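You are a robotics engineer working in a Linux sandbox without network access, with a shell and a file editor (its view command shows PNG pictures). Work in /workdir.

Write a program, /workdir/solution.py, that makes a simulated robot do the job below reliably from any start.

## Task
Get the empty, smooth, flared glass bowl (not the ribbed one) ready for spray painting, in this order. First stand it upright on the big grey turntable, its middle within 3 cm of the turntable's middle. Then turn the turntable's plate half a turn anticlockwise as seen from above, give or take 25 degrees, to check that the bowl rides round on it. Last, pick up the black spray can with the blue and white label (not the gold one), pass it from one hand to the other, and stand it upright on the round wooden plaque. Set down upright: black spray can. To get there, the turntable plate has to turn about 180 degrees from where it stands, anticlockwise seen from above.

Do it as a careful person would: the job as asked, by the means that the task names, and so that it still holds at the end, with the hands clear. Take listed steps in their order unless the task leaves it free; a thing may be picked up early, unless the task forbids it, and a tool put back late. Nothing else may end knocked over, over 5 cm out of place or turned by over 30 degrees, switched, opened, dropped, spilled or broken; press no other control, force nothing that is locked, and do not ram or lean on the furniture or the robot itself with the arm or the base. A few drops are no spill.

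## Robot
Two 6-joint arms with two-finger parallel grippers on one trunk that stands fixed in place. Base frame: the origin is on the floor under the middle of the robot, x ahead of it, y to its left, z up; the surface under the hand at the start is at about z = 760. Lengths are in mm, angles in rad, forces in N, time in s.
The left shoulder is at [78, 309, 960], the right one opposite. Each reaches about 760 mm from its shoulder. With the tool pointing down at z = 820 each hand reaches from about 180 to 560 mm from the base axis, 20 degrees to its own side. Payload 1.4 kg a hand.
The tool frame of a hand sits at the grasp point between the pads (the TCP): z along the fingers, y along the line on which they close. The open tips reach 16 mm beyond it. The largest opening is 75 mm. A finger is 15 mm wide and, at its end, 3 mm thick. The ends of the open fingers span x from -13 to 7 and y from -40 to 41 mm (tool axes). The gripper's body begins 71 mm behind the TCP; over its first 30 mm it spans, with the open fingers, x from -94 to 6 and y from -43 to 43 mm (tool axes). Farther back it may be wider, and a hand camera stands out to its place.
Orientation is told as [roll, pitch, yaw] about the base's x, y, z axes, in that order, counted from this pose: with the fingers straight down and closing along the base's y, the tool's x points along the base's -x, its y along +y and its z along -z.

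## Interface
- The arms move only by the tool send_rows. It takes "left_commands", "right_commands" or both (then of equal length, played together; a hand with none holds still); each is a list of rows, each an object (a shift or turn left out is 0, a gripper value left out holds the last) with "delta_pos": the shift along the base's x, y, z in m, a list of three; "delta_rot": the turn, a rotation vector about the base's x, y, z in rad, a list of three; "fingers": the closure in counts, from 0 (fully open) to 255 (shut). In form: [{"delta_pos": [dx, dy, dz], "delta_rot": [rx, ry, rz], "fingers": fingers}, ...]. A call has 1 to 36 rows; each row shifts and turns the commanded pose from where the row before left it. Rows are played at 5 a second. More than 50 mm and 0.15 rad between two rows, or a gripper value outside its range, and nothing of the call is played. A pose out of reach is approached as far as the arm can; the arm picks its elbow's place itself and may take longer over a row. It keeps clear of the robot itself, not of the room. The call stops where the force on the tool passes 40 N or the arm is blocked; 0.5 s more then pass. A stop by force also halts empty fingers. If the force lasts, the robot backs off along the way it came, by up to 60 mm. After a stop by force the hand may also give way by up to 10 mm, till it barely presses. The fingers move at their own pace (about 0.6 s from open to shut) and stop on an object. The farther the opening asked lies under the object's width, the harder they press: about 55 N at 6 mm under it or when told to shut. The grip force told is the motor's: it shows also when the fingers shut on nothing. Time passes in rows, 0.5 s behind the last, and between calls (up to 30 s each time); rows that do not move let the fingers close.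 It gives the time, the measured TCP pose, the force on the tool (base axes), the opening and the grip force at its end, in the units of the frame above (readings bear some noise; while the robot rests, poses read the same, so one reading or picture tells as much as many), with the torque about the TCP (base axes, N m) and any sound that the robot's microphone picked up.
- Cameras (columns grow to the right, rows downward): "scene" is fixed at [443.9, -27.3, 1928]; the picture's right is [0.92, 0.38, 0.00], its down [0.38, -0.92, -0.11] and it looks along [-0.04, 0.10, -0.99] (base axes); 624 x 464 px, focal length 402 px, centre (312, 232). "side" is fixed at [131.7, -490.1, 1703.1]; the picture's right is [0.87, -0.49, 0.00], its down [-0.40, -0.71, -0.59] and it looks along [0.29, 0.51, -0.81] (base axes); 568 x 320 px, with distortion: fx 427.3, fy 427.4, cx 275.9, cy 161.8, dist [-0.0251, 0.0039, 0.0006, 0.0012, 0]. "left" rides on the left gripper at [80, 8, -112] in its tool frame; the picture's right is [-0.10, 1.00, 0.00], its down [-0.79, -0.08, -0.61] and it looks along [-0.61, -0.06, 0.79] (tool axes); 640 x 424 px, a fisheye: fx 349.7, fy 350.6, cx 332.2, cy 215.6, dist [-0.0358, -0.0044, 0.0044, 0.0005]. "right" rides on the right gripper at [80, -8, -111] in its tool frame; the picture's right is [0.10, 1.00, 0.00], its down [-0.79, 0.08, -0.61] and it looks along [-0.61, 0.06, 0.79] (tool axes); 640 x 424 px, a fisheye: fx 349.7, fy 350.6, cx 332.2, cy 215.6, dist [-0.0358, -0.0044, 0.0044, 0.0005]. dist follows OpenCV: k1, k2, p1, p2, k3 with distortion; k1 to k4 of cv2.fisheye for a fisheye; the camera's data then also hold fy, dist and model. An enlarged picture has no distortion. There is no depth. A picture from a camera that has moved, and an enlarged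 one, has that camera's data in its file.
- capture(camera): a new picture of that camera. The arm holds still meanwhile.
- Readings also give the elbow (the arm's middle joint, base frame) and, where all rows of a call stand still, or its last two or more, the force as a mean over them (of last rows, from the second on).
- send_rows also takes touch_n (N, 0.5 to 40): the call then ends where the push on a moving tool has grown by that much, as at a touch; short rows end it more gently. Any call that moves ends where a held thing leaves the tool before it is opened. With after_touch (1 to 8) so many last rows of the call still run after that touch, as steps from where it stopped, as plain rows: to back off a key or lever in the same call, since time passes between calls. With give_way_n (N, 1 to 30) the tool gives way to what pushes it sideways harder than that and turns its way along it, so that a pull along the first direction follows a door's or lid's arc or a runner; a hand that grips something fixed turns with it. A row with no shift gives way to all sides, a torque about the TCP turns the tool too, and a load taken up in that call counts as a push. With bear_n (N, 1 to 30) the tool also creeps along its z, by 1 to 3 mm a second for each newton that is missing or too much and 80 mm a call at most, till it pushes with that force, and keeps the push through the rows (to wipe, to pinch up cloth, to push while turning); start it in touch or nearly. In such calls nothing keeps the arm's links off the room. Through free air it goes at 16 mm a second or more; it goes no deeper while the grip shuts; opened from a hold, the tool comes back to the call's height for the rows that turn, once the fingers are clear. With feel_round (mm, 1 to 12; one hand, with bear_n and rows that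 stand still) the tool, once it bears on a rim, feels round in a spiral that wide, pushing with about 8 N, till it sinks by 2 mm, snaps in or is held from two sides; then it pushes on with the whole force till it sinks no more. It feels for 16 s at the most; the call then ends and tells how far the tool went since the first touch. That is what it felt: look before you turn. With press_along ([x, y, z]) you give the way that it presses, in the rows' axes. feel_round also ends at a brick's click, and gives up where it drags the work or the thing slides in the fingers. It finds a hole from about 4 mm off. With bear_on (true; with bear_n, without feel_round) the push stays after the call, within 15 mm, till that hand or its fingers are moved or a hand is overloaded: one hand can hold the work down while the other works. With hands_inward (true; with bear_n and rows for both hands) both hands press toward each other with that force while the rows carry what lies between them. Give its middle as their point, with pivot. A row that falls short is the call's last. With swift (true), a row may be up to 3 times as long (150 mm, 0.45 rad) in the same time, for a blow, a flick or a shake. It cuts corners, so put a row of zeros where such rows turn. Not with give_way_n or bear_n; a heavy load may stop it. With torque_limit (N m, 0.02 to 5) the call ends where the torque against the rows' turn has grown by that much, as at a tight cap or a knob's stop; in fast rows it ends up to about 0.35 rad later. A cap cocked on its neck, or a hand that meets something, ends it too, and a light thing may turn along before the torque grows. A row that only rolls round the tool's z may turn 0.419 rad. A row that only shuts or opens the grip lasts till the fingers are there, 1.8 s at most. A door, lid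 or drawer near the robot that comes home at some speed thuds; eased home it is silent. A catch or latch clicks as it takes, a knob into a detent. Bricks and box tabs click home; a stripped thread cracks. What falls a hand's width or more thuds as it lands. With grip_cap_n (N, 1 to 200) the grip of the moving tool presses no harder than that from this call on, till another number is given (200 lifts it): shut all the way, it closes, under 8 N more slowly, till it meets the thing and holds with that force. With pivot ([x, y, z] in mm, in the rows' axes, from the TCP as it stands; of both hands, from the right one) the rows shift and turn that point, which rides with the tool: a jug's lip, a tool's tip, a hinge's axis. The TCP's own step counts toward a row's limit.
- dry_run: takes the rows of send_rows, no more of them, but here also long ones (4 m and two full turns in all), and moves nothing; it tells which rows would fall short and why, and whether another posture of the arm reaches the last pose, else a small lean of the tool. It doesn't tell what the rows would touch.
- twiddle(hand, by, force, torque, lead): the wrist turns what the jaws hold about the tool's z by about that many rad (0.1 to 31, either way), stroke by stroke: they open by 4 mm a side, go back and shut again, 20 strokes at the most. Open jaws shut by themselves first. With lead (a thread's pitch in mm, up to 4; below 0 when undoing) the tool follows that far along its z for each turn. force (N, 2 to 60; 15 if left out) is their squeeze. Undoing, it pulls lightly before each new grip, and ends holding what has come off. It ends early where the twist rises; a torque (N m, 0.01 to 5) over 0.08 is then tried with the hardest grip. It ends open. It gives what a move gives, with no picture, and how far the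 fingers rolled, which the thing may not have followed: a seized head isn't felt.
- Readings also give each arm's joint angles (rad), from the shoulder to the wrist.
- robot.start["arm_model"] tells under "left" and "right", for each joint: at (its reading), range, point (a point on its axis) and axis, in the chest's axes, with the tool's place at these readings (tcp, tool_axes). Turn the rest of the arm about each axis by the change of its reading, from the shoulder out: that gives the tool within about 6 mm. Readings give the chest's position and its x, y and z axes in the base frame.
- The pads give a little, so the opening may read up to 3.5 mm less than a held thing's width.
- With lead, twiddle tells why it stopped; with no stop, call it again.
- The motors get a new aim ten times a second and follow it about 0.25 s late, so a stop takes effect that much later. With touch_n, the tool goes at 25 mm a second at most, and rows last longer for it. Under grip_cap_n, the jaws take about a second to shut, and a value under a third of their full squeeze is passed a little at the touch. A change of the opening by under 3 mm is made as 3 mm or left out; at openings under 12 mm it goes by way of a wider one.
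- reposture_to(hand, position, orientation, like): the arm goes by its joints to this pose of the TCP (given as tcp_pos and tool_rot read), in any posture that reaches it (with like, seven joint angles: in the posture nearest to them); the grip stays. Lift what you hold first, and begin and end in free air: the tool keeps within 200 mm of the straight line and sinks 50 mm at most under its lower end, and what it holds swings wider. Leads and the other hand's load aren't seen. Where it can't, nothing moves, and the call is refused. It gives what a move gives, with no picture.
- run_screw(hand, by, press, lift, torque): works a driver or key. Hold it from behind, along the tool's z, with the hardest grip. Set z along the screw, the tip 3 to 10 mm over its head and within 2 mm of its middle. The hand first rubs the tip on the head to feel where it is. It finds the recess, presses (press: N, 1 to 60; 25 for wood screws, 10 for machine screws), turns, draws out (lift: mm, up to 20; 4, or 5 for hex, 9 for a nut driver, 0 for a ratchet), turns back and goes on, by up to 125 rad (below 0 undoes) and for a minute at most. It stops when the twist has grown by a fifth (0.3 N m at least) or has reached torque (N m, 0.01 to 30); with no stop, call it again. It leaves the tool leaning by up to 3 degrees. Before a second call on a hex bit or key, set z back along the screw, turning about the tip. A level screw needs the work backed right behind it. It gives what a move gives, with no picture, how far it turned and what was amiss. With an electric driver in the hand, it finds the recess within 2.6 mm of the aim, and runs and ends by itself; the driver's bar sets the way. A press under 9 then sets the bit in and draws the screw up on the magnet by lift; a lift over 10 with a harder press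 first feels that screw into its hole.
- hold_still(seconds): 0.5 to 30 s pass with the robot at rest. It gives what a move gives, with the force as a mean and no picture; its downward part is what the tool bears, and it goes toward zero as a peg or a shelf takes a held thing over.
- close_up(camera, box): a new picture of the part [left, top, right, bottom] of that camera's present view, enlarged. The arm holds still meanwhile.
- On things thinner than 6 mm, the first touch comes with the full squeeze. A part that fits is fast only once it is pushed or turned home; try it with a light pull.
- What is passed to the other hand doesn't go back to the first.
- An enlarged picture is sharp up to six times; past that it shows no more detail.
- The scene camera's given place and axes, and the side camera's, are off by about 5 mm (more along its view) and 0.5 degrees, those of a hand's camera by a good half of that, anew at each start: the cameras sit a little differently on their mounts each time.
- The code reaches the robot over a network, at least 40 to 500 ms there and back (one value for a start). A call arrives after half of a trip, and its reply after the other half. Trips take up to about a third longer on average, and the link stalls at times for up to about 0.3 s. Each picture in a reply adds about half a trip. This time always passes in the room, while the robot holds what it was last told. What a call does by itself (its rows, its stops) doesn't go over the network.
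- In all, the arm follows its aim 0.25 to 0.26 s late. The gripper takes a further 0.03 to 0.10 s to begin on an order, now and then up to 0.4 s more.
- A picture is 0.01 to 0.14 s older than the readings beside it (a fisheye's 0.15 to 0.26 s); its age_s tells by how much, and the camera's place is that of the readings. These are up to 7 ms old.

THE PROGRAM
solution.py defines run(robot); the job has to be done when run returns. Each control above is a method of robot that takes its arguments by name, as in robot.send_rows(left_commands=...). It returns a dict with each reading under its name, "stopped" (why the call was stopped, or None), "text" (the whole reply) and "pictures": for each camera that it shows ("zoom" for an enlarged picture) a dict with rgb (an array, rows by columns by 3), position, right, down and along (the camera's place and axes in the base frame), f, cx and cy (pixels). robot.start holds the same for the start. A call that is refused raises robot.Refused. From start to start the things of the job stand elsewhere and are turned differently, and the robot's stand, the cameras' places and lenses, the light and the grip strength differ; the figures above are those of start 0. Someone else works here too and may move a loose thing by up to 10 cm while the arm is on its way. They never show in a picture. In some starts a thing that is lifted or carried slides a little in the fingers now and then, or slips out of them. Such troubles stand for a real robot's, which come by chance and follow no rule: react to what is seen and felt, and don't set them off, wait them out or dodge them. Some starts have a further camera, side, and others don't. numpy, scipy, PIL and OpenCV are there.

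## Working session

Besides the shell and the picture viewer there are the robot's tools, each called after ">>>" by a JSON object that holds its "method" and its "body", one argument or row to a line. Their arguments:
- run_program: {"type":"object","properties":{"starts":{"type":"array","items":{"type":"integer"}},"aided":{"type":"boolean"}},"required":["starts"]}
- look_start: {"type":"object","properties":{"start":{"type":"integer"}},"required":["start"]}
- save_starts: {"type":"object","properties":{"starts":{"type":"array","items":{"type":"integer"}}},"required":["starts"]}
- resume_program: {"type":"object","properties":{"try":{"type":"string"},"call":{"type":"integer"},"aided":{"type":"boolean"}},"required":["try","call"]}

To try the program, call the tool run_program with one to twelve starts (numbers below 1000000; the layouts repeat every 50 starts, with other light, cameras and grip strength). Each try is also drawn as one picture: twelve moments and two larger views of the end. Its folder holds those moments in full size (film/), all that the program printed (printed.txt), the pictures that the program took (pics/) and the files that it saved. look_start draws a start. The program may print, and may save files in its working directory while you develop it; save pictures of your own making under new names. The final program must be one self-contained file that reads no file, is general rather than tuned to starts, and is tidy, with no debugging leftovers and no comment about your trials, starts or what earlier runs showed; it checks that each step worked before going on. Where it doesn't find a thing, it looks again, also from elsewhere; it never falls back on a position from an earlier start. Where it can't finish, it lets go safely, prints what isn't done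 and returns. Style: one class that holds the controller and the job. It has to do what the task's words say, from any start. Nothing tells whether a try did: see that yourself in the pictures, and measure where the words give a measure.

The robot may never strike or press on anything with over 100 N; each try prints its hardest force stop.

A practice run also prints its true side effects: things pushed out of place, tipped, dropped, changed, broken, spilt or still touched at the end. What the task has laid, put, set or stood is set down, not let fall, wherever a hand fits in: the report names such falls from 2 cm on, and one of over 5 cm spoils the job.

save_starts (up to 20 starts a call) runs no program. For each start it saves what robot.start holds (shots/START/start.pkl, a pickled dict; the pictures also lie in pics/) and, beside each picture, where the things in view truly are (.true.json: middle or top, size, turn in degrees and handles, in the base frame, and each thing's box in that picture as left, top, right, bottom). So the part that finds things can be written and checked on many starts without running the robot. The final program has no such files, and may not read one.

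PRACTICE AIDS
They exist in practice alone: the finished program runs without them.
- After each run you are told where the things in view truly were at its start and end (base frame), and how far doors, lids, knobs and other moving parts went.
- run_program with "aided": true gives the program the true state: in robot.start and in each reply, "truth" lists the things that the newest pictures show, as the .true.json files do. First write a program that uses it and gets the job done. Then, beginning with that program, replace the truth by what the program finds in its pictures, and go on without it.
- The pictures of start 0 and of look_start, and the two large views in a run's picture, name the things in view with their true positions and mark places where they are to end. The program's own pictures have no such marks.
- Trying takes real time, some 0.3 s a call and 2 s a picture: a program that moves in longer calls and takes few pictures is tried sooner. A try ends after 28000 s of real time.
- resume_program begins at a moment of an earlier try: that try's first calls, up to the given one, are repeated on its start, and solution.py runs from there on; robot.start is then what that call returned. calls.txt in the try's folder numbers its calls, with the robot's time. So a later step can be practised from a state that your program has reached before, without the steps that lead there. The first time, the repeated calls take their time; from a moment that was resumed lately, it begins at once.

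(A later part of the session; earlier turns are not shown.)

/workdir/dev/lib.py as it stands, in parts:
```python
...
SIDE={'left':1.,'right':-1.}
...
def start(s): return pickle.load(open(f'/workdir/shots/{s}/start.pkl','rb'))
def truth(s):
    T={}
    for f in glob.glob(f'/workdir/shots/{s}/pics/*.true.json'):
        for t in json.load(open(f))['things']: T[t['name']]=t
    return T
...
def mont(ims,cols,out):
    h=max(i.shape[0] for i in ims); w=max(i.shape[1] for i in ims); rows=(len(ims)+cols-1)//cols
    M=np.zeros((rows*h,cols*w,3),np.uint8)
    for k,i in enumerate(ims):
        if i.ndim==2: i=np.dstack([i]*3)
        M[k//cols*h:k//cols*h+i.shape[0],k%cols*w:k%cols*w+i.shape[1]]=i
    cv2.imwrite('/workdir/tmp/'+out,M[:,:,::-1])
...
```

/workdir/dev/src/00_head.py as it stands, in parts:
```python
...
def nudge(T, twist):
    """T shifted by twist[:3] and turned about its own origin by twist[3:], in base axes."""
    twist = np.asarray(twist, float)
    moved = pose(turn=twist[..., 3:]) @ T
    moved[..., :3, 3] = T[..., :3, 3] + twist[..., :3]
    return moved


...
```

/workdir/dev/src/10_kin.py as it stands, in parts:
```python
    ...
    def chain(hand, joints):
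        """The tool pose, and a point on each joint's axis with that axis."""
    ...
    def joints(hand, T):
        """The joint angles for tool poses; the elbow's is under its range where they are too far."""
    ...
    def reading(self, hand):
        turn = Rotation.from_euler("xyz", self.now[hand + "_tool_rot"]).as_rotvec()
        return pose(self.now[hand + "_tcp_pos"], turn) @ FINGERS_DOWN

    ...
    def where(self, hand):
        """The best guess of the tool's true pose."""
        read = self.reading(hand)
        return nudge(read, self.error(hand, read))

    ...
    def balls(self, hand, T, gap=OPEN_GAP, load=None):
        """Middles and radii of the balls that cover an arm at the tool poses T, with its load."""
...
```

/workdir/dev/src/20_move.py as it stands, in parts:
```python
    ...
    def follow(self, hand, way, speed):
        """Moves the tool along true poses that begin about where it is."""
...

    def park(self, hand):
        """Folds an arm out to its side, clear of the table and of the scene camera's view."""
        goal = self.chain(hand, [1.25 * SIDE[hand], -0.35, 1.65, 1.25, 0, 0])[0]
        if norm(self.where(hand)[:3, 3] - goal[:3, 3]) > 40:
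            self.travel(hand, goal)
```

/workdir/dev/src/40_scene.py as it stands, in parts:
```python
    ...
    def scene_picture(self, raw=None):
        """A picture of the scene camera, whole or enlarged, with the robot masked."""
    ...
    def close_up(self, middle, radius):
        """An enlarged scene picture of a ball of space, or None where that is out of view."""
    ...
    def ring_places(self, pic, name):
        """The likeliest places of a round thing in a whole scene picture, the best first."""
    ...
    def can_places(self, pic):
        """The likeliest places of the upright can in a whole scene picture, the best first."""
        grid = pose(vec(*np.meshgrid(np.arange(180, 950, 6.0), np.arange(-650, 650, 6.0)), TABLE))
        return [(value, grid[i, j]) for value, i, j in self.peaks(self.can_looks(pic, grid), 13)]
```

View /workdir/start0/pics/000_side.png

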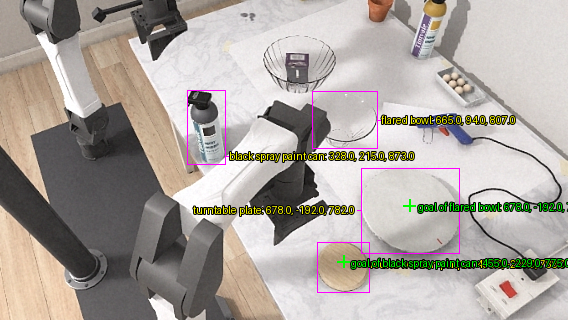

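```bash
cd /workdir; cat dev/probe_base.py; cat solution.py | head -80; ls runs/006_start8 runs/006_start8/pics | head -60; cat shots/2/pics/*scene*.true.json | head -c 3000
```

```text
class P:
    def __init__(s,robot):
        s.r=robot; s.o=robot.start; s.cmd={h:s.pose(h) for h in SIDE}; s.log=[]
        s.T={t['name']:t for t in robot.start.get('truth',[])}
    def pose(s,h): return np.array(s.o[h+'_tcp_pos']),tool_R(s.o[h+'_tool_rot'])
    def send(s,h,poses,fingers=None,**kw):
        rows=[]; p0,R0=s.cmd[h]
        for p,R in poses:
            row={'delta_pos':list((p-p0)/1000),'delta_rot':list(Rot.from_matrix(R@R0.T).as_rotvec())}
            if fingers is not None: row['fingers']=fingers
            rows.append(row); p0,R0=p,R
        for i in range(0,len(rows),36):
            s.o=s.r.send_rows(**{h+'_commands':rows[i:i+36]},**kw)
            if s.o['stopped']: break
        s.cmd[h]=(p0,R0)
        p,R=s.pose(h)
        print(h,'err',(p-p0).round(1),np.degrees(Rot.from_matrix(R@R0.T).as_rotvec()).round(1),'at',p,'F',s.o[h+'_force'],s.o[h+'_moment'],'w',s.o[h+'_grip_width'],s.o[h+'_gripper_force'],s.o['stopped'],[(k,v) for k,v in s.o.items() if 'reach' in k or 'sound' in k or 'clear' in k or 'slid' in k])
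        if s.o['stopped']: s.cmd[h]=s.pose(h); print(s.o['text'])
    def joint(s,h,p,R,step=35.,**kw):
        c0,_=ik(h,*s.cmd[h]); c1,m=ik(h,p,R)
        if m<0: print('unreachable',h,p,c1.round(2),m); return False
        n=1
        while True:
            ps,Rs,_=fk(h,c0+np.linspace(0,1,n+1)[:,None]*(c1-c0))
            if np.linalg.norm(np.diff(ps,axis=0),axis=1).max()<step and max(Rot.from_matrix(Rs[i+1]@Rs[i].T).magnitude() for i in range(n))<0.12: break
            n+=1
        s.send(h,list(zip(ps[1:],Rs[1:])),**kw); return True
    def line(s,h,p,R=None,step=15.,**kw):
        p0,R0=s.cmd[h]; R=R0 if R is None else R
        w=Rot.from_matrix(R@R0.T).as_rotvec(); n=int(max(np.linalg.norm(p-p0)/step,np.linalg.norm(w)/0.08))+1
        s.send(h,[(p0+(p-p0)*k/n,rv(w*k/n)@R0) for k in range(1,n+1)],**kw)
    def cap(s,cam,tag=''):
        o=s.r.capture(camera=cam); p=o['pictures'][cam]; s.log.append((tag,p,{k:v for k,v in s.o.items() if k not in('pictures','text')},o.get('truth'))); return p
    def zoom(s,cam,X,rad,tag=''):
        p=s.r.start['pictures'][cam]; X=np.array(X,float); u,v=project(p,X); h=rad*p['f']/np.linalg.norm(X-p['position'])
        H,W=p['rgb'].shape[:2]
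        try: o=s.r.close_up(camera=cam,box=[int(max(0,u-h)),int(max(0,v-h)),int(min(W,u+h)),int(min(H,v+h))])
        except s.r.Refused as e: print('refused',e); return None
        z=o['pictures']['zoom']; s.log.append((tag,z,{k:v for k,v in s.o.items() if k not in('pictures','text')},o.get('truth'))); return z
    def save(s): pickle.dump(s.log,open('log.pkl','wb'))
def frame(az,tilt,roll):
    return rv([0,0,az])@rv([0,-tilt,0])@DOWN@rv([0,0,roll])
import numpy as np, cv2, json, pickle, glob
from scipy.spatial.transform import Rotation as Rot
DOWN=np.diag([-1.,1.,-1.])
SIDE={'left':1.,'right':-1.}
def tool_R(rpy): return Rot.from_euler('xyz',rpy).as_matrix()@DOWN
def rpy_of(R): return Rot.from_matrix(R@DOWN).as_euler('xyz')
def rv(v): return Rot.from_rotvec(v).as_matrix()
def unit(v): v=np.asarray(v,float); return v/np.linalg.norm(v,axis=-1,keepdims=True)
L1,L2A,L2B,L3,L4,OFF=264.,245.,60.,73.8,166.4,44.1
L2=np.hypot(L2A,L2B); A2=np.arctan2(L2B,L2A)
LO=np.array([-2.583,-1.536,0.035,-1.536,-1.536,-2.059]); HI=np.array([2.583,2.059,3.054,1.536,1.536,2.059])
def canon(hand,q):
    s=SIDE[hand]
    return np.array([-s*q[0],q[1],q[3],q[4],s*(q[5]-np.pi/2),-s*q[6]])
def uncanon(hand,c):
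    s=SIDE[hand]
    return [-s*c[0],c[1],0.,c[2],c[3],s*c[4]+np.pi/2,-s*c[5]]
def fk(hand,c):
    c=np.asarray(c,float); y,a,b,w,t,r=np.moveaxis(c,-1,0)
    e=np.stack([np.cos(y),np.sin(y),0*y],-1); n=np.stack([-np.sin(y),np.cos(y),0*y],-1); up=np.array([0,0,1.])
    D=lambda an: np.sin(an)[...,None]*e+np.cos(an)[...,None]*up
    sh=np.array([60,300*SIDE[hand],960.])+20*e
    el=sh+L1*D(a); wr=el+L2*D(a+b-A2); d=D(a+b+w); C=wr+L3*d
    z=np.cos(t)[...,None]*d+np.sin(t)[...,None]*n
    x0=D(a+b+w+np.pi/2); y0=np.cross(z,x0)
    x=np.cos(r)[...,None]*x0+np.sin(r)[...,None]*y0
    R=np.stack([x,np.cross(z,x),z],-1)
    return C+L4*z+OFF*x,R,(sh,el,wr,C,x0,n)
def ik(hand,p,R):
    p=np.asarray(p,float); x=R[...,0]; z=R[...,2]
    C=p-L4*z-OFF*x-np.array([60,300*SIDE[hand],960.])
    y=np.arctan2(C[...,1],C[...,0]); cy,sy=np.cos(y),np.sin(y)
    t=np.arcsin(np.clip(-sy*z[...,0]+cy*z[...,1],-1,1))
    pit=np.arctan2(cy*z[...,0]+sy*z[...,1],z[...,2])%(2*np.pi)
    u=np.hypot(C[...,0],C[...,1])-20-L3*np.sin(pit); v=C[...,2]-L3*np.cos(pit)
    d=np.hypot(u,v); k=(d*d-L1*L1-L2*L2)/(2*L1*L2); g=np.arccos(np.clip(k,-1,1))
    a=np.arctan2(u,v)-np.arctan2(L2*np.sin(g),L1+L2*np.cos(g)); b=g+A2
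    x0=np.stack([np.cos(pit)*cy,np.cos(pit)*sy,-np.sin(pit)],-1); y0=np.cross(z,x0)
    r=np.arctan2((x*y0).sum(-1),(x*x0).sum(-1))
    c=np.stack([y,a,b,pit-a-b,t,r],-1)
    m=np.minimum(c-LO,HI-c).min(-1)
    return c,np.minimum(m,(L1+L2-d)/100)
def project(p,X):
    d=np.asarray(X,float)-p['position']; x,y,z=d@p['right'],d@p['down'],d@p['along']
    fy=p.get('fy',p['f'])
    if p.get('model')=='fisheye':
        r=np.hypot(x,y)+1e-9; th=np.arctan2(r,z); k=p['dist']; t2=th*th
        s=th*(1+t2*(k[0]+t2*(k[1]+t2*(k[2]+t2*k[3]))))/r; x,y=x*s,y*s
    else:
        x,y=x/z,y/z
        if 'dist' in p:
            k1,k2,p1,p2,k3=p['dist']; r2=x*x+y*y; s=1+r2*(k1+r2*(k2+r2*k3))
            x,y=x*s+2*p1*x*y+p2*(r2+2*x*x),y*s+p1*(r2+2*y*y)+2*p2*x*y
    return np.stack([p['cx']+p['f']*x,p['cy']+fy*y],-1)
def rays(p,uv):
    uv=np.asarray(uv,float); K=np.array([[p['f'],0,p['cx']],[0,p.get('fy',p['f']),p['cy']],[0,0,1]])
    a=uv.reshape(-1,1,2)
    if p.get('model')=='fisheye': n=cv2.fisheye.undistortPoints(a,K,np.array(p['dist'],float))
    else: n=cv2.undistortPoints(a,K,np.array(p.get('dist',[0,0,0,0,0]),float))
    n=n.reshape(uv.shape)
    return unit(n[...,:1]*p['right']+n[...,1:]*p['down']+p['along'])
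def on_plane(p,uv,z):
    d=rays(p,uv); return p['position']+d*((z-p['position'][2])/d[...,2])[...,None]
def load_pic(f):
    p=json.load(open(f[:-4]+'.json'))
    for k in ('position','right','down','along'): p[k]=np.array(p[k])
    p['rgb']=cv2.imread(f)[:,:,::-1].copy(); return p
def start(s): return pickle.load(open(f'/workdir/shots/{s}/start.pkl','rb'))
def truth(s):
    T={}
    for f in glob.glob(f'/workdir/shots/{s}/pics/*.true.json'):
        for t in json.load(open(f))['things']: T[t['name']]=t
    return T
def circle(c,r,n=90):
    a=np.arange(n)*2*np.pi/n
    return np.array(c,float)+r*np.stack([np.cos(a),np.sin(a),0*a],-1)
def dots(im,pic,X,col=(255,0,0),sc=1,rad=1):
    X=np.asarray(X,float).reshape(-1,3)
    X=X[unit(X-pic['position'])@pic['along']>0.2]
    for u,v in project(pic,X):
runs/006_start8:
calls.txt
film
film.png
log.pkl
pics
printed.txt
solution.py

runs/006_start8/pics:
000_left.json
000_left.png
000_right.json
000_right.png
000_scene.json
000_scene.png
000_side.json
000_side.png
006_scene.json
006_scene.png
008_left.json
008_left.png
011_left.json
011_left.png
013_left.json
013_left.png
015_left.json
015_left.png
018_left.json
018_left.png
020_left.json
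020_left.png
023_left.json
023_left.png
027_left.json
027_left.png
029_left.json
029_left.png
032_left.json
032_left.png
035_left.json
035_left.png
037_left.json
037_left.png
040_left.json
040_left.png
042_left.json
042_left.png
045_left.json
045_left.png
048_left.json
048_left.png
052_scene.json
052_scene.png
054_right.json
054_right.png
057_right.json
057_right.png
060_right.json
060_right.png
{"time_s": 0.0, "things": [{"name": "flared bowl", "centre": [613.0, 127.0, 807.0], "size": [180.0, 180.0, 94.0], "yaw": -82.0, "tilt": 0, "foot_top_z": [760.0, 854.0], "box": [377, 177, 466, 260]}, {"name": "turntable", "top": [578.0, -142.0, 786.0], "size": [220.0, 220.0], "yaw": -90.0}, {"name": "turntable plate", "centre": [578.0, -142.0, 782.0], "moves": "turns", "axis": [0.0, 0.0, 1.0], "pivot": [578.0, -142.0, 777.0], "now": 0.0, "shut_open": [0.0, 360.0], "box": [299, 282, 418, 403]}, {"name": "black spray paint can", "centre": [411.0, 218.0, 873.0], "size": [66.0, 66.0, 228.0], "yaw": 124.0, "tilt": 0, "foot_top_z": [760.0, 987.0], "box": [327, 103, 363, 181]}, {"name": "round wooden plaque", "centre": [395.0, 69.0, 766.0], "size": [120.0, 120.0, 12.0], "yaw": -3.0, "tilt": 0, "foot_top_z": [760.0, 772.0], "box": [284, 196, 338, 247]}, {"name": "black can trigger", "centre": [428.0, 193.0, 960.0], "moves": "turns", "axis": [0.83, 0.56, 0.0], "pivot": [423.0, 201.0, 970.0], "now": -0.0, "shut_open": [0.0, 17.0], "box": [347, 129, 354, 141]}, {"name": "ribbed bowl", "centre": [588.0, 402.0, 804.0], "size": [216.0, 216.0, 88.0], "yaw": -90.0, "tilt": 0, "foot_top_z": [760.0, 848.0], "box": [397, 66, 495, 154]}]}
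```

```bash
cd /workdir; cat > dev/t13.py <<'E'
import pickle,sys
sys.path.insert(0,'/workdir/dev')
from lib import *
for r in ('003_start1','004_start1','005_start1'):
    try: L=pickle.load(open(f'/workdir/runs/{r}/log.pkl','rb'))
    except Exception as e: print(r,e); continue
    print(r,[(i,l[0],l[1]['rgb'].shape[:2],l[1].get('model')) for i,l in enumerate(L)])
L=pickle.load(open('/workdir/runs/004_start1/log.pkl','rb'))
ims=[(255*(l[1]['rgb']/255.)**0.7).astype(np.uint8) for l in L]
mont([cv2.resize(i,None,fx=.6,fy=.6,interpolation=cv2.INTER_AREA) for i in ims[:16]],4,'a.png')
E
python3 dev/t13.py
```

```text
003_start1 [Errno 2] No such file or directory: '/workdir/runs/003_start1/log.pkl'
004_start1 [(0, 'left', (319, 568), None), (1, 'right', (319, 568), None), (2, 'right', (424, 640), 'fisheye'), (3, 'right', (319, 568), None), (4, 'right', (424, 640), 'fisheye'), (5, 'right', (319, 568), None), (6, 'right', (424, 640), 'fisheye'), (7, 'right', (319, 568), None), (8, 'right', (424, 640), 'fisheye'), (9, 'right', (319, 568), None), (10, 'right', (424, 640), 'fisheye'), (11, 'right', (319, 568), None), (12, 'right', (424, 640), 'fisheye'), (13, 'right', (319, 568), None), (14, 'right', (424, 640), 'fisheye'), (15, 'right', (319, 568), None), (16, 'right', (424, 640), 'fisheye'), (17, 'right', (319, 568), None), (18, 'right', (424, 640), 'fisheye'), (19, 'right', (319, 568), None), (20, 'left', (424, 640), 'fisheye'), (21, 'left', (319, 568), None), (22, 'left', (424, 640), 'fisheye'), (23, 'left', (319, 568), None), (24, 'left', (424, 640), 'fisheye'), (25, 'left', (319, 568), None)]
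005_start1 [(0, 'alongx_open', (319, 568), None), (1, 'alongx_shut', (319, 568), None), (2, 'shut', (424, 640), 'fisheye'), (3, 'alongy_open', (319, 568), None), (4, 'alongy_shut', (319, 568), None), (5, 'shut', (424, 640), 'fisheye'), (6, 'bowl', (424, 640), 'fisheye'), (7, 'bowlzoom', (640, 640), None)]
```

View /workdir/tmp/a.png

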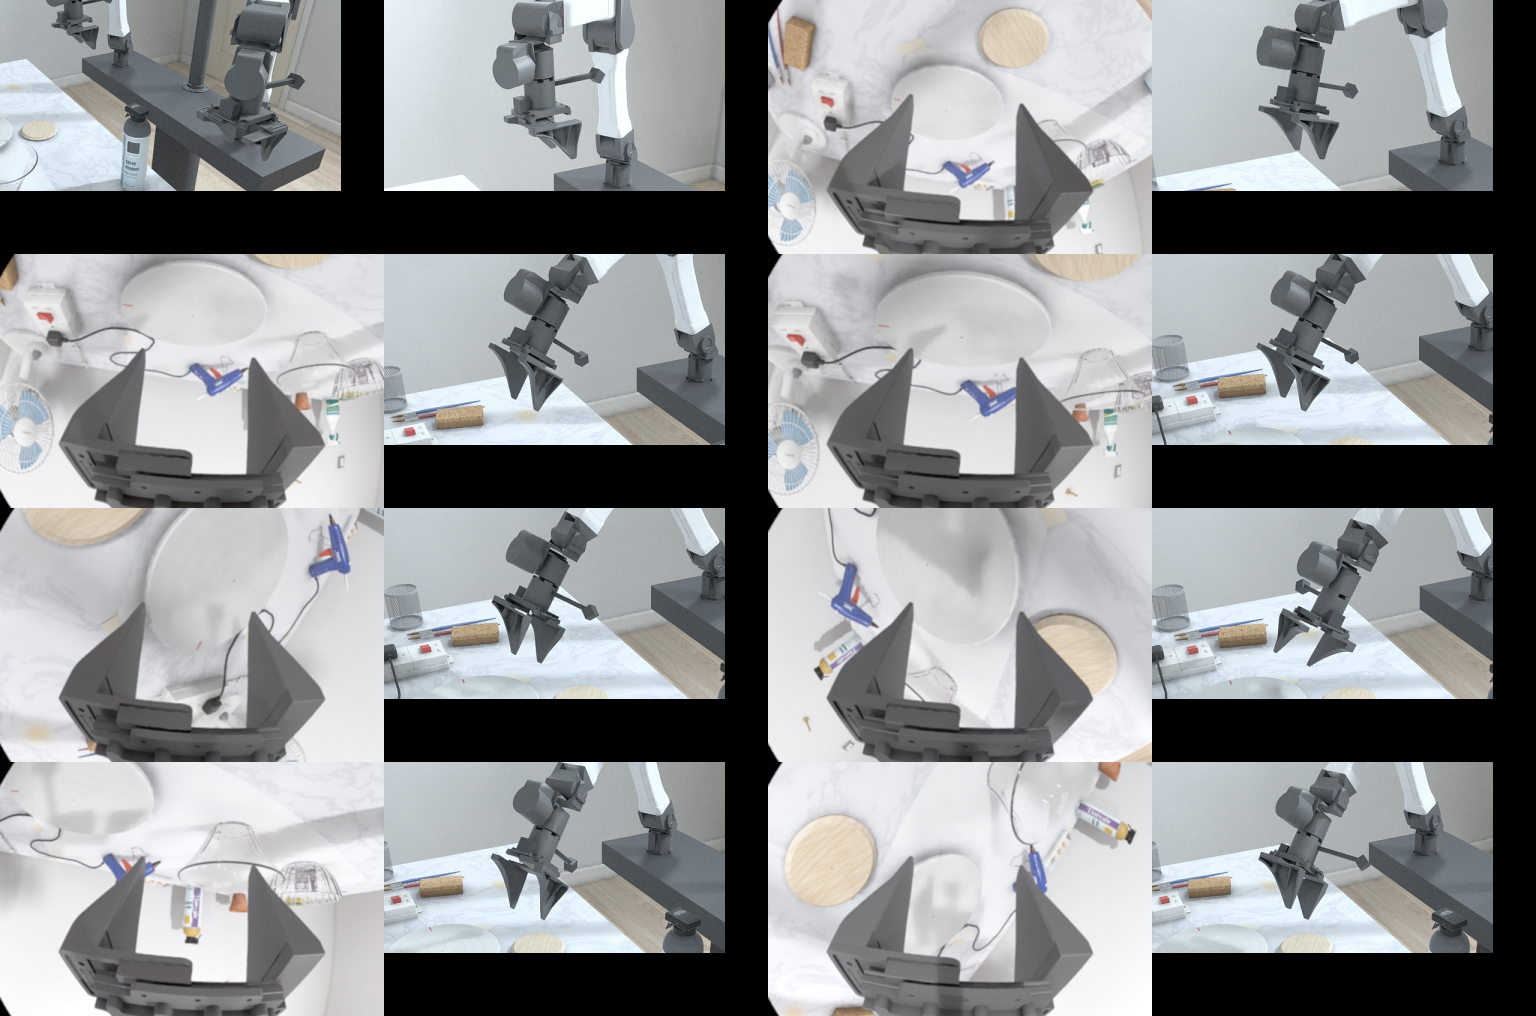

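```bash
cd /workdir; cat > dev/t13.py <<'E'
import pickle,sys
sys.path.insert(0,'/workdir/dev')
from lib import *
L=pickle.load(open('/workdir/runs/004_start1/log.pkl','rb'))
ims=[(255*(l[1]['rgb']/255.)**0.7).astype(np.uint8) for l in L]
mont([ims[i] for i in (20,21,22,23,24,25)],2,'a.png')
E
python3 dev/t13.py
```

```text
(no output)
```

View /workdir/tmp/a.png

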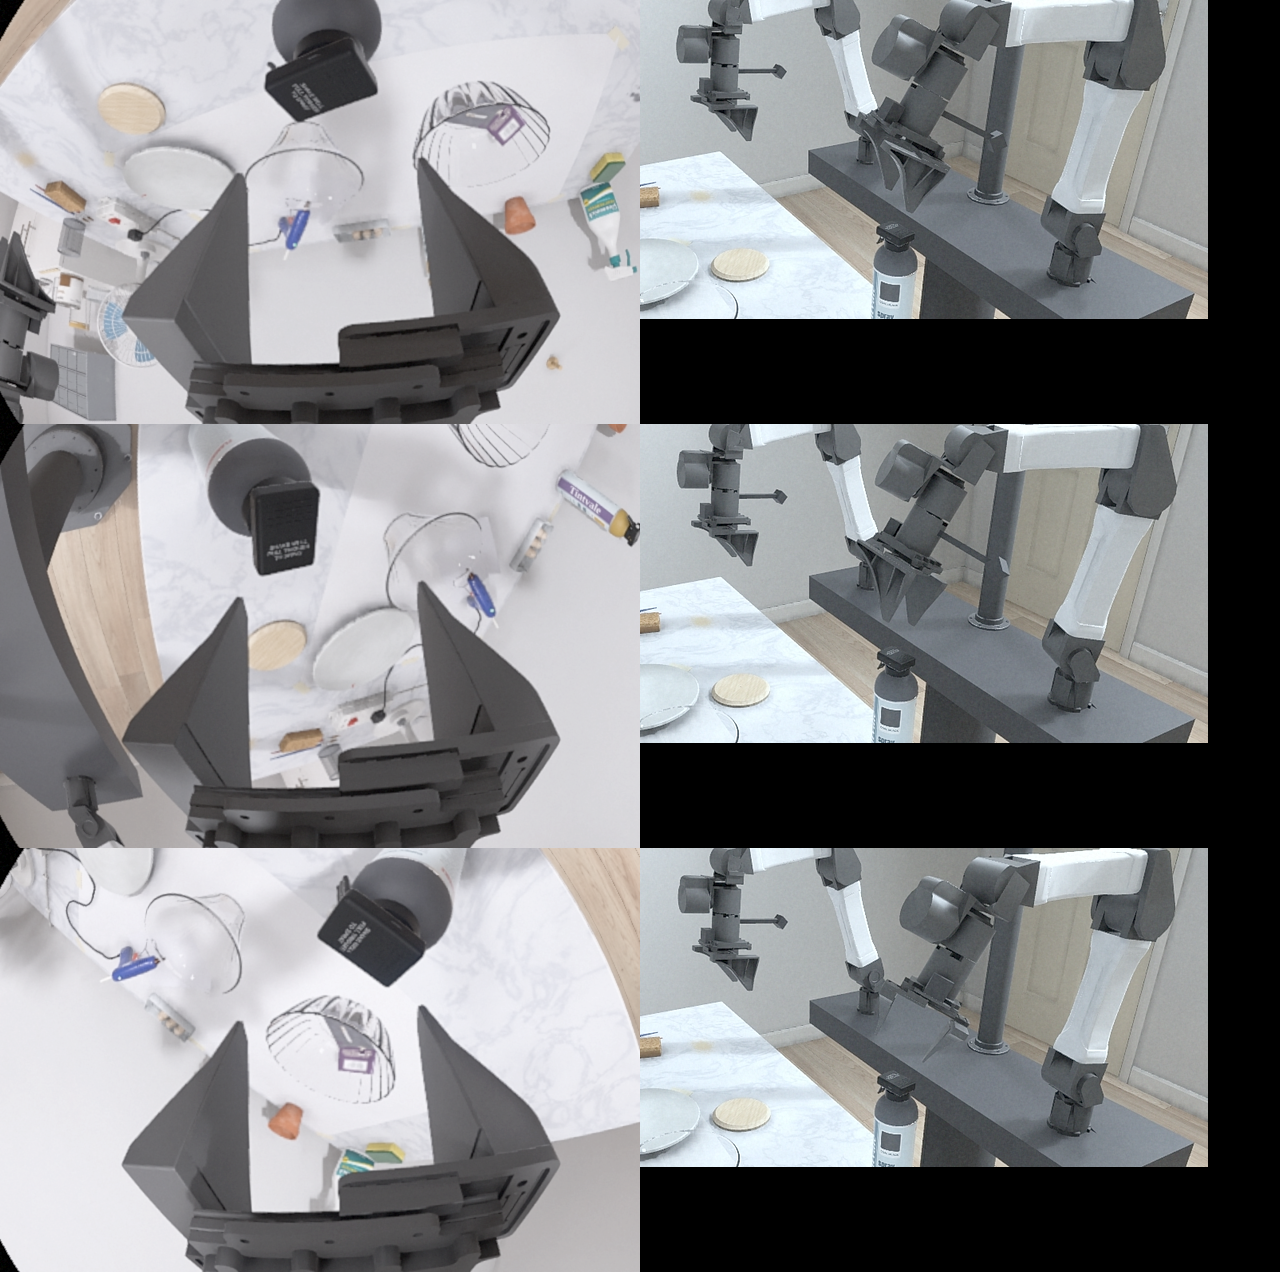

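```bash
cd /workdir; cat > dev/t14.py <<'E'
import sys,glob,pickle,numpy as np,time
exec(''.join(open(f).read() for f in sorted(glob.glob('/workdir/dev/src/[0-4]*.py'))))
import lib
np.set_printoptions(precision=2,suppress=True,linewidth=200)
class R: pass
for s in range(40):
    r=R(); r.start=lib.start(s); j=Job(r)
    out=[]
    for h in SIDE:
        T=j.reading(h); L=nudge(T,[10,0,55,0,-0.35,0]); q=j.joints(h,L)
        park=np.array([1.25*SIDE[h],-0.35,1.65,1.25,0,0])
        way=j.chain(h,np.linspace(q,park,20))[0]; m,rad=j.balls(h,way)
        out+=[T[:3,3].round(),np.array(r.start[h+'_tool_rot']),np.minimum(q-JOINT_LOW,JOINT_HIGH-q).min().round(2),(m[...,2]-rad)[:,:-4].min().round()]
    print(s,*out, lib.truth(s)['black spray paint can']['centre'][:2])
print(way[-1])
E
python3 dev/t14.py
```

```text
0 [278. 439. 996.] [0.01 0.   0.  ] 0.22 1034.0 [ 296. -152.  997.] [0.01 0.   0.  ] 0.23 1035.0 [328.0, 215.0]
1 [275. 445. 995.] [ 0.01 -0.    0.01] 0.22 1033.0 [ 294. -156. 1031.] [ 0.01 -0.    0.  ] 0.09 1069.0 [367.0, 219.0]
2 [293. 159. 997.] [-0. -0. -0.] 0.23 1035.0 [263. -74. 997.] [ 0.   -0.01  0.  ] 0.16 1036.0 [411.0, 218.0]
3 [296. 411. 994.] [0.01 0.   0.  ] 0.26 1032.0 [ 295. -261.  996.] [ 0.01 -0.    0.  ] 0.26 1035.0 [367.0, 41.0]
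4 [ 303.  300. 1017.] [ 0.01  0.01 -0.01] 0.17 1055.0 [ 305. -321. 1017.] [ 0.01 -0.    0.01] 0.18 1056.0 [313.0, -96.0]
5 [306. 127. 997.] [ 0.    0.01 -0.  ] 0.2 1036.0 [ 303. -142.  997.] [ 0.01 -0.01  0.  ] 0.23 1035.0 [551.0, 271.0]
6 [265. 460. 995.] [0.01 0.   0.  ] 0.21 1033.0 [ 246. -117. 1033.] [0.01 0.   0.  ] 0.02 1072.0 [356.0, 223.0]
7 [270. 451. 994.] [0.01 0.   0.  ] 0.22 1033.0 [ 304. -133.  996.] [0.   0.01 0.01] 0.21 1035.0 [212.0, 146.0]
8 [278. 442. 995.] [0.01 0.   0.01] 0.23 1033.0 [ 285. -174.  997.] [ 0.01 -0.   -0.  ] 0.23 1035.0 [429.0, 242.0]
9 [284. 431. 996.] [0.01 0.   0.  ] 0.23 1034.0 [ 326. -222.  997.] [ 0.01 -0.01  0.  ] 0.27 1035.0 [439.0, 123.0]
10 [268. 458. 995.] [0.01 0.   0.  ] 0.21 1033.0 [ 310. -122.  997.] [0.01 0.   0.  ] 0.21 1035.0 [413.0, 154.0]
11 [274. 450. 996.] [ 0. -0.  0.] 0.21 1035.0 [ 294. -153.  996.] [0.01 0.01 0.  ] 0.22 1035.0 [371.0, 167.0]
12 [303. 298. 995.] [-0.    0.01 -0.01] 0.26 1034.0 [ 261. -333.  996.] [ 0.01 -0.    0.01] 0.22 1035.0 [412.0, 1.0]
13 [307. 133. 997.] [ 0.   -0.01 -0.  ] 0.22 1035.0 [ 241. -125. 1034.] [0.01 0.   0.  ] 0.02 1073.0 [646.0, 177.0]
14 [283. 430. 994.] [0.01 0.01 0.  ] 0.22 1033.0 [ 295. -158.  997.] [-0.   -0.01  0.  ] 0.23 1036.0 [291.0, 116.0]
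15 [284. 432. 996.] [ 0.01 -0.    0.  ] 0.23 1034.0 [ 276. -186. 1033.] [0.01 0.01 0.  ] 0.07 1072.0 [386.0, 260.0]
16 [282. 433. 994.] [0.01 0.   0.  ] 0.24 1032.0 [ 320. -230.  997.] [ 0.01  0.   -0.  ] 0.27 1035.0 [426.0, 194.0]
17 [273.  23. 998.] [-0.   -0.01 -0.  ] 0.1 1037.0 [ 339. -299.  997.] [0.01 0.01 0.  ] 0.27 1035.0 [465.0, 178.0]
18 [ 290.  424. 1004.] [0.01 0.   0.01] 0.21 1042.0 [ 286. -172.  996.] [ 0.01  0.   -0.  ] 0.23 1035.0 [382.0, 77.0]
19 [294. 412. 994.] [0.01 0.01 0.  ] 0.25 1032.0 [ 322. -228.  997.] [ 0.01 -0.    0.  ] 0.27 1035.0 [457.0, 208.0]
20 [277. 441. 994.] [0.01 0.   0.  ] 0.23 1032.0 [ 294. -154.  996.] [0.01 0.   0.  ] 0.23 1035.0 [384.0, 286.0]
21 [253. 476. 996.] [0.01 0.   0.01] 0.19 1034.0 [258. -90. 997.] [ 0.   -0.01  0.  ] 0.17 1036.0 [392.0, 199.0]
22 [307. 128. 998.] [-0.01 -0.   -0.  ] 0.22 1036.0 [ 310. -125.  997.] [ 0.01 -0.01  0.  ] 0.23 1036.0 [458.0, 262.0]
23 [275. 445. 994.] [0.01 0.   0.01] 0.23 1032.0 [ 302. -148. 1000.] [ 0.01 -0.02  0.  ] 0.24 1039.0 [457.0, 193.0]
24 [295. 154. 997.] [-0.01  0.   -0.  ] 0.23 1035.0 [258. -87. 997.] [0.01 0.   0.  ] 0.17 1035.0 [417.0, 246.0]
25 [295. 413. 996.] [ 0.01 -0.    0.  ] 0.25 1035.0 [ 311. -241.  997.] [0.01 0.   0.  ] 0.26 1035.0 [467.0, -15.0]
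26 [269. 454. 994.] [ 0.01 -0.    0.  ] 0.22 1032.0 [ 294. -155.  996.] [0.01 0.   0.  ] 0.22 1035.0 [337.0, 94.0]
27 [254. 472. 996.] [0.01 0.01 0.  ] 0.18 1035.0 [ 253. -104. 1031.] [ 0.   -0.01  0.  ] 0.03 1070.0 [349.0, 341.0]
28 [ 281.  436. 1021.] [0.01 0.   0.  ] 0.12 1059.0 [ 299. -146.  997.] [ 0.01 -0.    0.  ] 0.23 1035.0 [306.0, 215.0]
29 [268. 454. 993.] [0.01 0.   0.01] 0.22 1031.0 [258. -93. 997.] [ 0.   -0.01  0.  ] 0.17 1036.0 [327.0, 182.0]
30 [ 255.  473. 1023.] [0.01 0.   0.01] 0.08 1061.0 [ 308. -131.  997.] [-0.   -0.01  0.  ] 0.22 1035.0 [403.0, 289.0]
31 [288. 424. 994.] [0.01 0.   0.  ] 0.25 1032.0 [ 274. -189. 1032.] [ 0.    0.01 -0.  ] 0.07 1071.0 [392.0, 184.0]
32 [286. 431. 996.] [0.01 0.01 0.  ] 0.22 1035.0 [ 287. -170.  997.] [0.01 0.   0.  ] 0.23 1035.0 [278.0, 133.0]
33 [259. 464. 997.] [ 0.02 -0.01  0.01] 0.2 1035.0 [261. -83. 997.] [-0.   -0.01  0.  ] 0.16 1035.0 [332.0, 148.0]
34 [306. 136. 996.] [0.01 0.   0.  ] 0.21 1035.0 [ 286. -169. 1020.] [0.01 0.   0.  ] 0.13 1058.0 [456.0, 245.0]
35 [265. 455. 993.] [0.01 0.   0.  ] 0.22 1031.0 [ 248. -112. 1032.] [0.01 0.   0.  ] 0.02 1071.0 [427.0, 236.0]
36 [301. 142. 997.] [-0.01  0.   -0.  ] 0.22 1036.0 [ 299. -146.  996.] [0.01 0.   0.  ] 0.22 1035.0 [515.0, 226.0]
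37 [274. 450. 996.] [0.01 0.   0.  ] 0.21 1035.0 [ 305. -144. 1000.] [ 0.01 -0.02  0.  ] 0.23 1038.0 [362.0, 114.0]
38 [267. 455. 994.] [0.01 0.   0.  ] 0.22 1032.0 [ 251. -107. 1019.] [-0.   -0.    0.01] 0.07 1058.0 [759.0, 299.0]
39 [262.  74. 998.] [-0.02 -0.01 -0.  ] 0.17 1036.0 [ 292. -158.  997.] [-0.    0.01  0.01] 0.21 1036.0 [565.0, 241.0]
[[  -0.26    0.95    0.18  137.82]
 [   0.79    0.32   -0.53 -534.22]
 [  -0.56    0.     -0.83 1107.36]
 [   0.      0.      0.      1.  ]]
```

```bash
cd /workdir; cat > dev/build.py <<'E'
"""python3 dev/build.py [hook.py]  -> solution.py"""
import sys,glob
src=''.join(open(f).read() for f in sorted(glob.glob('/workdir/dev/src/*.py')))
for f in sys.argv[1:]: src+='\n\n'+open(f).read()
open('/workdir/solution.py','w').write(src)
compile(src,'solution.py','exec'); print(len(src.splitlines()),'lines')
E
python3 - <<'E'
p='/workdir/dev/src/20_move.py'
s=open(p).read()
s=s.replace('''    def park(self, hand):''','''    def rise(self, hand):
        """Lifts a hand from where it starts by leaning the whole arm back."""
        joints = self.joints(hand, self.where(hand)) - np.linspace(0, 0.35, 10)[:, None] * np.eye(6)[1]
        self.follow(hand, self.chain(hand, joints)[0], 25)

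    def park(self, hand):''')
open(p,'w').write(s)
E
cat > dev/h_collect.py <<'E'
import pickle
def run(robot):
    j=Job(robot)
    for h in SIDE: j.rise(h)
    for h in SIDE: j.park(h)
    o=robot.capture(camera='scene'); raw=o['pictures']['scene']; T={t['name']:t for t in o['truth']}
    pic=j.scene_picture(raw); log={'now':{k:v for k,v in j.now.items() if k!='pictures'},'whole':raw,'truth':T,'zooms':[]}
    for n in ('plate','plaque','bowl','can'):
        c=j.can_places(pic) if n=='can' else j.ring_places(pic,n)
        for k,(v,P) in enumerate(c):
            if k and (v<0.72*c[0][0] or (n!='can' and k>1)): break
            mid,rad={'plate':(0,140),'plaque':(6,80),'bowl':(70,115),'can':(130,85)}[n]
            z=j.close_up(P[:3,3]+mid*UP,rad)
            if z: log['zooms'].append((n,v,P,{k:z[k] for k in z if k not in('edges','hidden','camera','eye')}))
    pickle.dump(log,open('log.pkl','wb'))
E
python3 dev/build.py dev/h_collect.py
```

```text
809 lines
```

>>> {"method": "run_program", "body": {
  "starts": [2,4,7,10,12,27],
  "aided": true
}}

```text
start 2: the program ran to its end; ended at 19 s after 10 calls; force stops 0; side effects: none; picture: runs/007_start2/film.png
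truly, at the start (base frame, mm): flared bowl middle [613.0, 127.0, 807.0], turned -82.0 degrees; turntable top [578.0, -142.0, 786.0], turned -90.0 degrees; turntable plate middle [578.0, -142.0, 782.0], turned to 0.0 degrees (shut 0.0, open 360.0); black spray paint can middle [411.0, 218.0, 873.0], turned 124.0 degrees; round wooden plaque middle [395.0, 69.0, 766.0], turned -3.0 degrees; black can trigger middle [428.0, 193.0, 960.0], turned to -0.0 degrees (shut 0.0, open 17.0); ribbed bowl middle [588.0, 402.0, 804.0], turned -90.0 degrees
truly, at the end (base frame, mm): flared bowl middle [613.0, 127.0, 807.0], turned -82.0 degrees; turntable top [578.0, -142.0, 786.0], turned -90.0 degrees; turntable plate middle [578.0, -142.0, 782.0], turned to 0.0 degrees (shut 0.0, open 360.0); black spray paint can middle [411.0, 218.0, 873.0], turned 124.0 degrees; round wooden plaque middle [395.0, 69.0, 766.0], turned -3.0 degrees
truly, parts that move: turntable plate turns from 0 (shut) to 360 (open) degrees: 0 at the start, 0 to 0 on the way, 0 at the end; black can trigger turns from 0 (shut) to 17 (open) degrees: -0 at the start, -0 to -0 on the way, -0 at the end

start 4: the program ran to its end; ended at 14 s after 10 calls; force stops 0; side effects: none; picture: runs/007_start4/film.png
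truly, at the start (base frame, mm): flared bowl middle [544.0, -306.0, 807.0], turned -145.0 degrees; turntable top [344.0, -544.0, 786.0], turned -135.0 degrees; turntable plate middle [344.0, -544.0, 782.0], turned to 0.0 degrees (shut 0.0, open 360.0); black spray paint can middle [313.0, -96.0, 873.0], turned 40.0 degrees; round wooden plaque middle [173.0, -243.0, 766.0], turned 158.0 degrees; black can trigger middle [289.0, -116.0, 960.0], turned to -0.0 degrees (shut 0.0, open 17.0); painting turntable middle [344.0, -544.0, 768.0], turned -135.0 degrees
truly, at the end (base frame, mm): flared bowl middle [544.0, -306.0, 807.0], turned -145.0 degrees; turntable top [344.0, -544.0, 786.0], turned -135.0 degrees; turntable plate middle [344.0, -544.0, 782.0], turned to 0.0 degrees (shut 0.0, open 360.0); black spray paint can middle [313.0, -96.0, 873.0], turned 40.0 degrees; round wooden plaque middle [173.0, -243.0, 766.0], turned 158.0 degrees; outlet switch middle [185.0, -765.0, 798.0], turned to 14.0 degrees (shut -14.0, open 14.0); painting turntable middle [344.0, -544.0, 768.0], turned -135.0 degrees; sanding block middle [42.0, -728.0, 775.0], turned -60.0 degrees; glue gun plug middle [240.0, -820.0, 801.0], turned -135.0 degrees
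truly, parts that move: turntable plate turns from 0 (shut) to 360 (open) degrees: 0 at the start, 0 to 0 on the way, 0 at the end; black can trigger turns from 0 (shut) to 17 (open) degrees: -0 at the start, -0 to -0 on the way, -0 at the end; outlet switch turns from -14 (shut) to 14 (open) degrees: 14 at the start, 14 to 14 on the way, 14 at the end

start 7: the program ran to its end; ended at 16 s after 12 calls; force stops 0; side effects: none; picture: runs/007_start7/film.png
truly, at the start (base frame, mm): flared bowl middle [526.0, 142.0, 807.0], turned 172.0 degrees; turntable top [528.0, -142.0, 786.0], turned -90.0 degrees; turntable plate middle [528.0, -142.0, 782.0], turned to 0.0 degrees (shut 0.0, open 360.0); black spray paint can middle [212.0, 146.0, 873.0], turned -15.0 degrees; round wooden plaque middle [298.0, -115.0, 766.0], turned -36.0 degrees; black can trigger middle [182.0, 154.0, 960.0], turned to -0.0 degrees (shut 0.0, open 17.0); ribbed bowl middle [538.0, 402.0, 804.0], turned -90.0 degrees; bag of wooden balls middle [546.0, 422.0, 776.0], its own corners [[480.0, 380.0, 774.0], [543.0, 345.0, 770.0], [607.0, 453.0, 802.0], [543.0, 489.0, 805.0]], 86% lying open; outlet switch middle [572.0, -410.0, 798.0], turned to 14.0 degrees (shut -14.0, open 14.0); sanding block middle [445.0, -485.0, 775.0], turned -15.0 degrees
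truly, at the end (base frame, mm): flared bowl middle [526.0, 142.0, 807.0], turned 172.0 degrees; turntable top [528.0, -142.0, 786.0], turned -90.0 degrees; turntable plate middle [528.0, -142.0, 782.0], turned to 0.0 degrees (shut 0.0, open 360.0); black spray paint can middle [212.0, 146.0, 873.0], turned -15.0 degrees; round wooden plaque middle [298.0, -115.0, 766.0], turned -36.0 degrees; black can trigger middle [182.0, 154.0, 960.0], turned to -0.0 degrees (shut 0.0, open 17.0)
truly, parts that move: turntable plate turns from 0 (shut) to 360 (open) degrees: 0 at the start, 0 to 0 on the way, 0 at the end; black can trigger turns from 0 (shut) to 17 (open) degrees: -0 at the start, -0 to -0 on the way, -0 at the end; outlet switch turns from -14 (shut) to 14 (open) degrees: 14 at the start, 14 to 14 on the way, 14 at the end

start 10: the program ran to its end; ended at 16 s after 9 calls; force stops 0; side effects: none; picture: runs/007_start10/film.png
truly, at the start (base frame, mm): flared bowl middle [595.0, 178.0, 807.0], turned 8.0 degrees; turntable top [578.0, -142.0, 786.0], turned -90.0 degrees; turntable plate middle [578.0, -142.0, 782.0], turned to 0.0 degrees (shut 0.0, open 360.0); black spray paint can middle [413.0, 154.0, 873.0], turned -160.0 degrees; round wooden plaque middle [373.0, -123.0, 766.0], turned 7.0 degrees; black can trigger middle [442.0, 165.0, 960.0], turned to -0.0 degrees (shut 0.0, open 17.0); ribbed bowl middle [588.0, 402.0, 804.0], turned -90.0 degrees; bag of wooden balls middle [596.0, 422.0, 776.0], its own corners [[530.0, 380.0, 774.0], [593.0, 345.0, 770.0], [657.0, 453.0, 802.0], [593.0, 489.0, 805.0]], 86% lying open
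truly, at the end (base frame, mm): flared bowl middle [595.0, 178.0, 807.0], turned 8.0 degrees; turntable top [578.0, -142.0, 786.0], turned -90.0 degrees; turntable plate middle [578.0, -142.0, 782.0], turned to 0.0 degrees (shut 0.0, open 360.0); black spray paint can middle [413.0, 154.0, 873.0], turned -160.0 degrees; round wooden plaque middle [373.0, -123.0, 766.0], turned 7.0 degrees
truly, parts that move: turntable plate turns from 0 (shut) to 360 (open) degrees: 0 at the start, 0 to 0 on the way, 0 at the end; black can trigger turns from 0 (shut) to 17 (open) degrees: -0 at the start, -0 to -0 on the way, -0 at the end

start 12: the program ran to its end; ended at 15 s after 11 calls; force stops 0; side effects: none; picture: runs/007_start12/film.png
truly, at the start (base frame, mm): flared bowl middle [453.0, -327.0, 807.0], turned 143.0 degrees; turntable top [273.0, -474.0, 786.0], turned -135.0 degrees; turntable plate middle [273.0, -474.0, 782.0], turned to 0.0 degrees (shut 0.0, open 360.0); black spray paint can middle [412.0, 1.0, 873.0], turned -78.0 degrees; round wooden plaque middle [250.0, -211.0, 766.0], turned 142.0 degrees; painting turntable middle [273.0, -474.0, 768.0], turned -135.0 degrees; black can trigger middle [405.0, 32.0, 960.0], turned to -0.0 degrees (shut 0.0, open 17.0); loaded glue stick middle [542.0, -564.0, 852.0], slid to 30.0 (shut 0.0, open 100.0); glue gun middle [542.0, -537.0, 790.0], turned -90.0 degrees; glue gun trigger middle [542.0, -540.0, 798.0], turned to -0.0 degrees (shut 0.0, open 18.0); sheet of paper middle [565.0, -480.0, 762.0], its own corners [[625.0, -368.0, 775.0], [487.0, -377.0, 760.0], [501.0, -592.0, 760.0], [637.0, -584.0, 777.0]], 100% lying open; outlet switch middle [114.0, -695.0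, 798.0], turned to 14.0 degrees (shut -14.0, open 14.0)
truly, at the end (base frame, mm): flared bowl middle [453.0, -327.0, 807.0], turned 143.0 degrees; turntable top [273.0, -474.0, 786.0], turned -135.0 degrees; turntable plate middle [273.0, -474.0, 782.0], turned to 0.0 degrees (shut 0.0, open 360.0); black spray paint can middle [412.0, 1.0, 873.0], turned -78.0 degrees; round wooden plaque middle [250.0, -211.0, 766.0], turned 142.0 degrees; outlet switch middle [114.0, -695.0, 798.0], turned to 14.0 degrees (shut -14.0, open 14.0); glue gun plug middle [170.0, -750.0, 801.0], turned -135.0 degrees; painting turntable middle [273.0, -474.0, 768.0], turned -135.0 degrees; sanding block middle [-28.0, -658.0, 775.0], turned -60.0 degrees; art brush middle [-49.0, -728.0, 764.0], turned -47.0 degrees; desk fan vanes middle [183.0, -968.0, 1025.0], turned to 0.0 degrees (shut 0.0, open 180.0)
truly, parts that move: turntable plate turns from 0 (shut) to 360 (open) degrees: 0 at the start, 0 to 0 on the way, 0 at the end; black can trigger turns from 0 (shut) to 17 (open) degrees: -0 at the start, -0 to -0 on the way, -0 at the end; loaded glue stick slides from 0 (shut) to 100 (open) mm: 30 at the start, 30 to 30 on the way, 30 at the end; glue gun trigger turns from 0 (shut) to 18 (open) degrees: -0 at the start, -0 to -0 on the way, -0 at the end; outlet switch turns from -14 (shut) to 14 (open) degrees: 14 at the start, 14 to 14 on the way, 14 at the end; desk fan vanes turns from 0 (shut) to 180 (open) degrees: 0 at the start, 0 to 0 on the way, 0 at the end

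start 27: the program ran to its end; ended at 16 s after 10 calls; force stops 0; side effects: none; picture: runs/007_start27/film.png
truly, at the start (base frame, mm): flared bowl middle [602.0, 151.0, 807.0], turned -106.0 degrees; turntable top [628.0, -142.0, 786.0], turned -90.0 degrees; turntable plate middle [628.0, -142.0, 782.0], turned to 0.0 degrees (shut 0.0, open 360.0); black spray paint can middle [349.0, 341.0, 873.0], turned 147.0 degrees; round wooden plaque middle [454.0, -78.0, 766.0], turned -179.0 degrees; black can trigger middle [375.0, 324.0, 960.0], turned to -0.0 degrees (shut 0.0, open 17.0); ribbed bowl middle [638.0, 402.0, 804.0], turned -90.0 degrees
truly, at the end (base frame, mm): flared bowl middle [602.0, 151.0, 807.0], turned -106.0 degrees; turntable top [628.0, -142.0, 786.0], turned -90.0 degrees; turntable plate middle [628.0, -142.0, 782.0], turned to 0.0 degrees (shut 0.0, open 360.0); black spray paint can middle [349.0, 341.0, 873.0], turned 147.0 degrees; round wooden plaque middle [454.0, -78.0, 766.0], turned -179.0 degrees; black can trigger middle [375.0, 324.0, 960.0], turned to -0.0 degrees (shut 0.0, open 17.0)
truly, parts that move: turntable plate turns from 0 (shut) to 360 (open) degrees: 0 at the start, 0 to 0 on the way, 0 at the end; black can trigger turns from 0 (shut) to 17 (open) degrees: -0 at the start, -0 to -0 on the way, -0 at the end
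```

```bash
cd /workdir; cat > dev/t15.py <<'E'
import pickle,sys,glob
sys.path.insert(0,'/workdir/dev')
from lib import *
ims=[]
for f in sorted(glob.glob('/workdir/runs/007_*/log.pkl')):
    L=pickle.load(open(f,'rb')); row=[cv2.resize(L['whole']['rgb'],(312,232),interpolation=cv2.INTER_AREA)]
    print(f,[(n,round(v,2),z['rgb'].shape[:2]) for n,v,P,z in L['zooms']])
    row+=[cv2.resize(z['rgb'],(232,232),interpolation=cv2.INTER_AREA) for n,v,P,z in L['zooms']][:6]
    ims.append(np.hstack(row))
mont(ims,1,'a.png')
E
python3 dev/t15.py
```

```text
/workdir/runs/007_start10/log.pkl [('plate', 0.84, (464, 624)), ('plaque', 0.74, (464, 624)), ('bowl', 1.42, (464, 624)), ('can', 0.93, (464, 624))]
/workdir/runs/007_start12/log.pkl [('plate', 0.91, (464, 624)), ('plaque', 1.01, (464, 624)), ('bowl', 1.36, (464, 624)), ('can', 0.99, (464, 624)), ('can', 0.85, (464, 624)), ('can', 0.81, (464, 624))]
/workdir/runs/007_start2/log.pkl [('plate', 0.88, (464, 624)), ('plaque', 0.96, (464, 624)), ('bowl', 1.16, (464, 624)), ('can', 0.96, (464, 624)), ('can', 0.83, (464, 624))]
/workdir/runs/007_start27/log.pkl [('plate', 1.03, (464, 624)), ('plaque', 1.12, (464, 624)), ('bowl', 1.26, (464, 624)), ('can', 0.99, (464, 624)), ('can', 0.9, (464, 624))]
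/workdir/runs/007_start4/log.pkl [('plate', 0.91, (464, 624)), ('plaque', 0.95, (464, 624)), ('bowl', 1.38, (464, 624)), ('can', 0.96, (464, 624)), ('can', 0.79, (464, 624))]
/workdir/runs/007_start7/log.pkl [('plate', 0.85, (464, 624)), ('plate', 0.7, (464, 624)), ('plaque', 1.03, (464, 624)), ('bowl', 1.2, (464, 624)), ('can', 0.72, (464, 624)), ('can', 0.57, (464, 624)), ('can', 0.53, (464, 624))]
```

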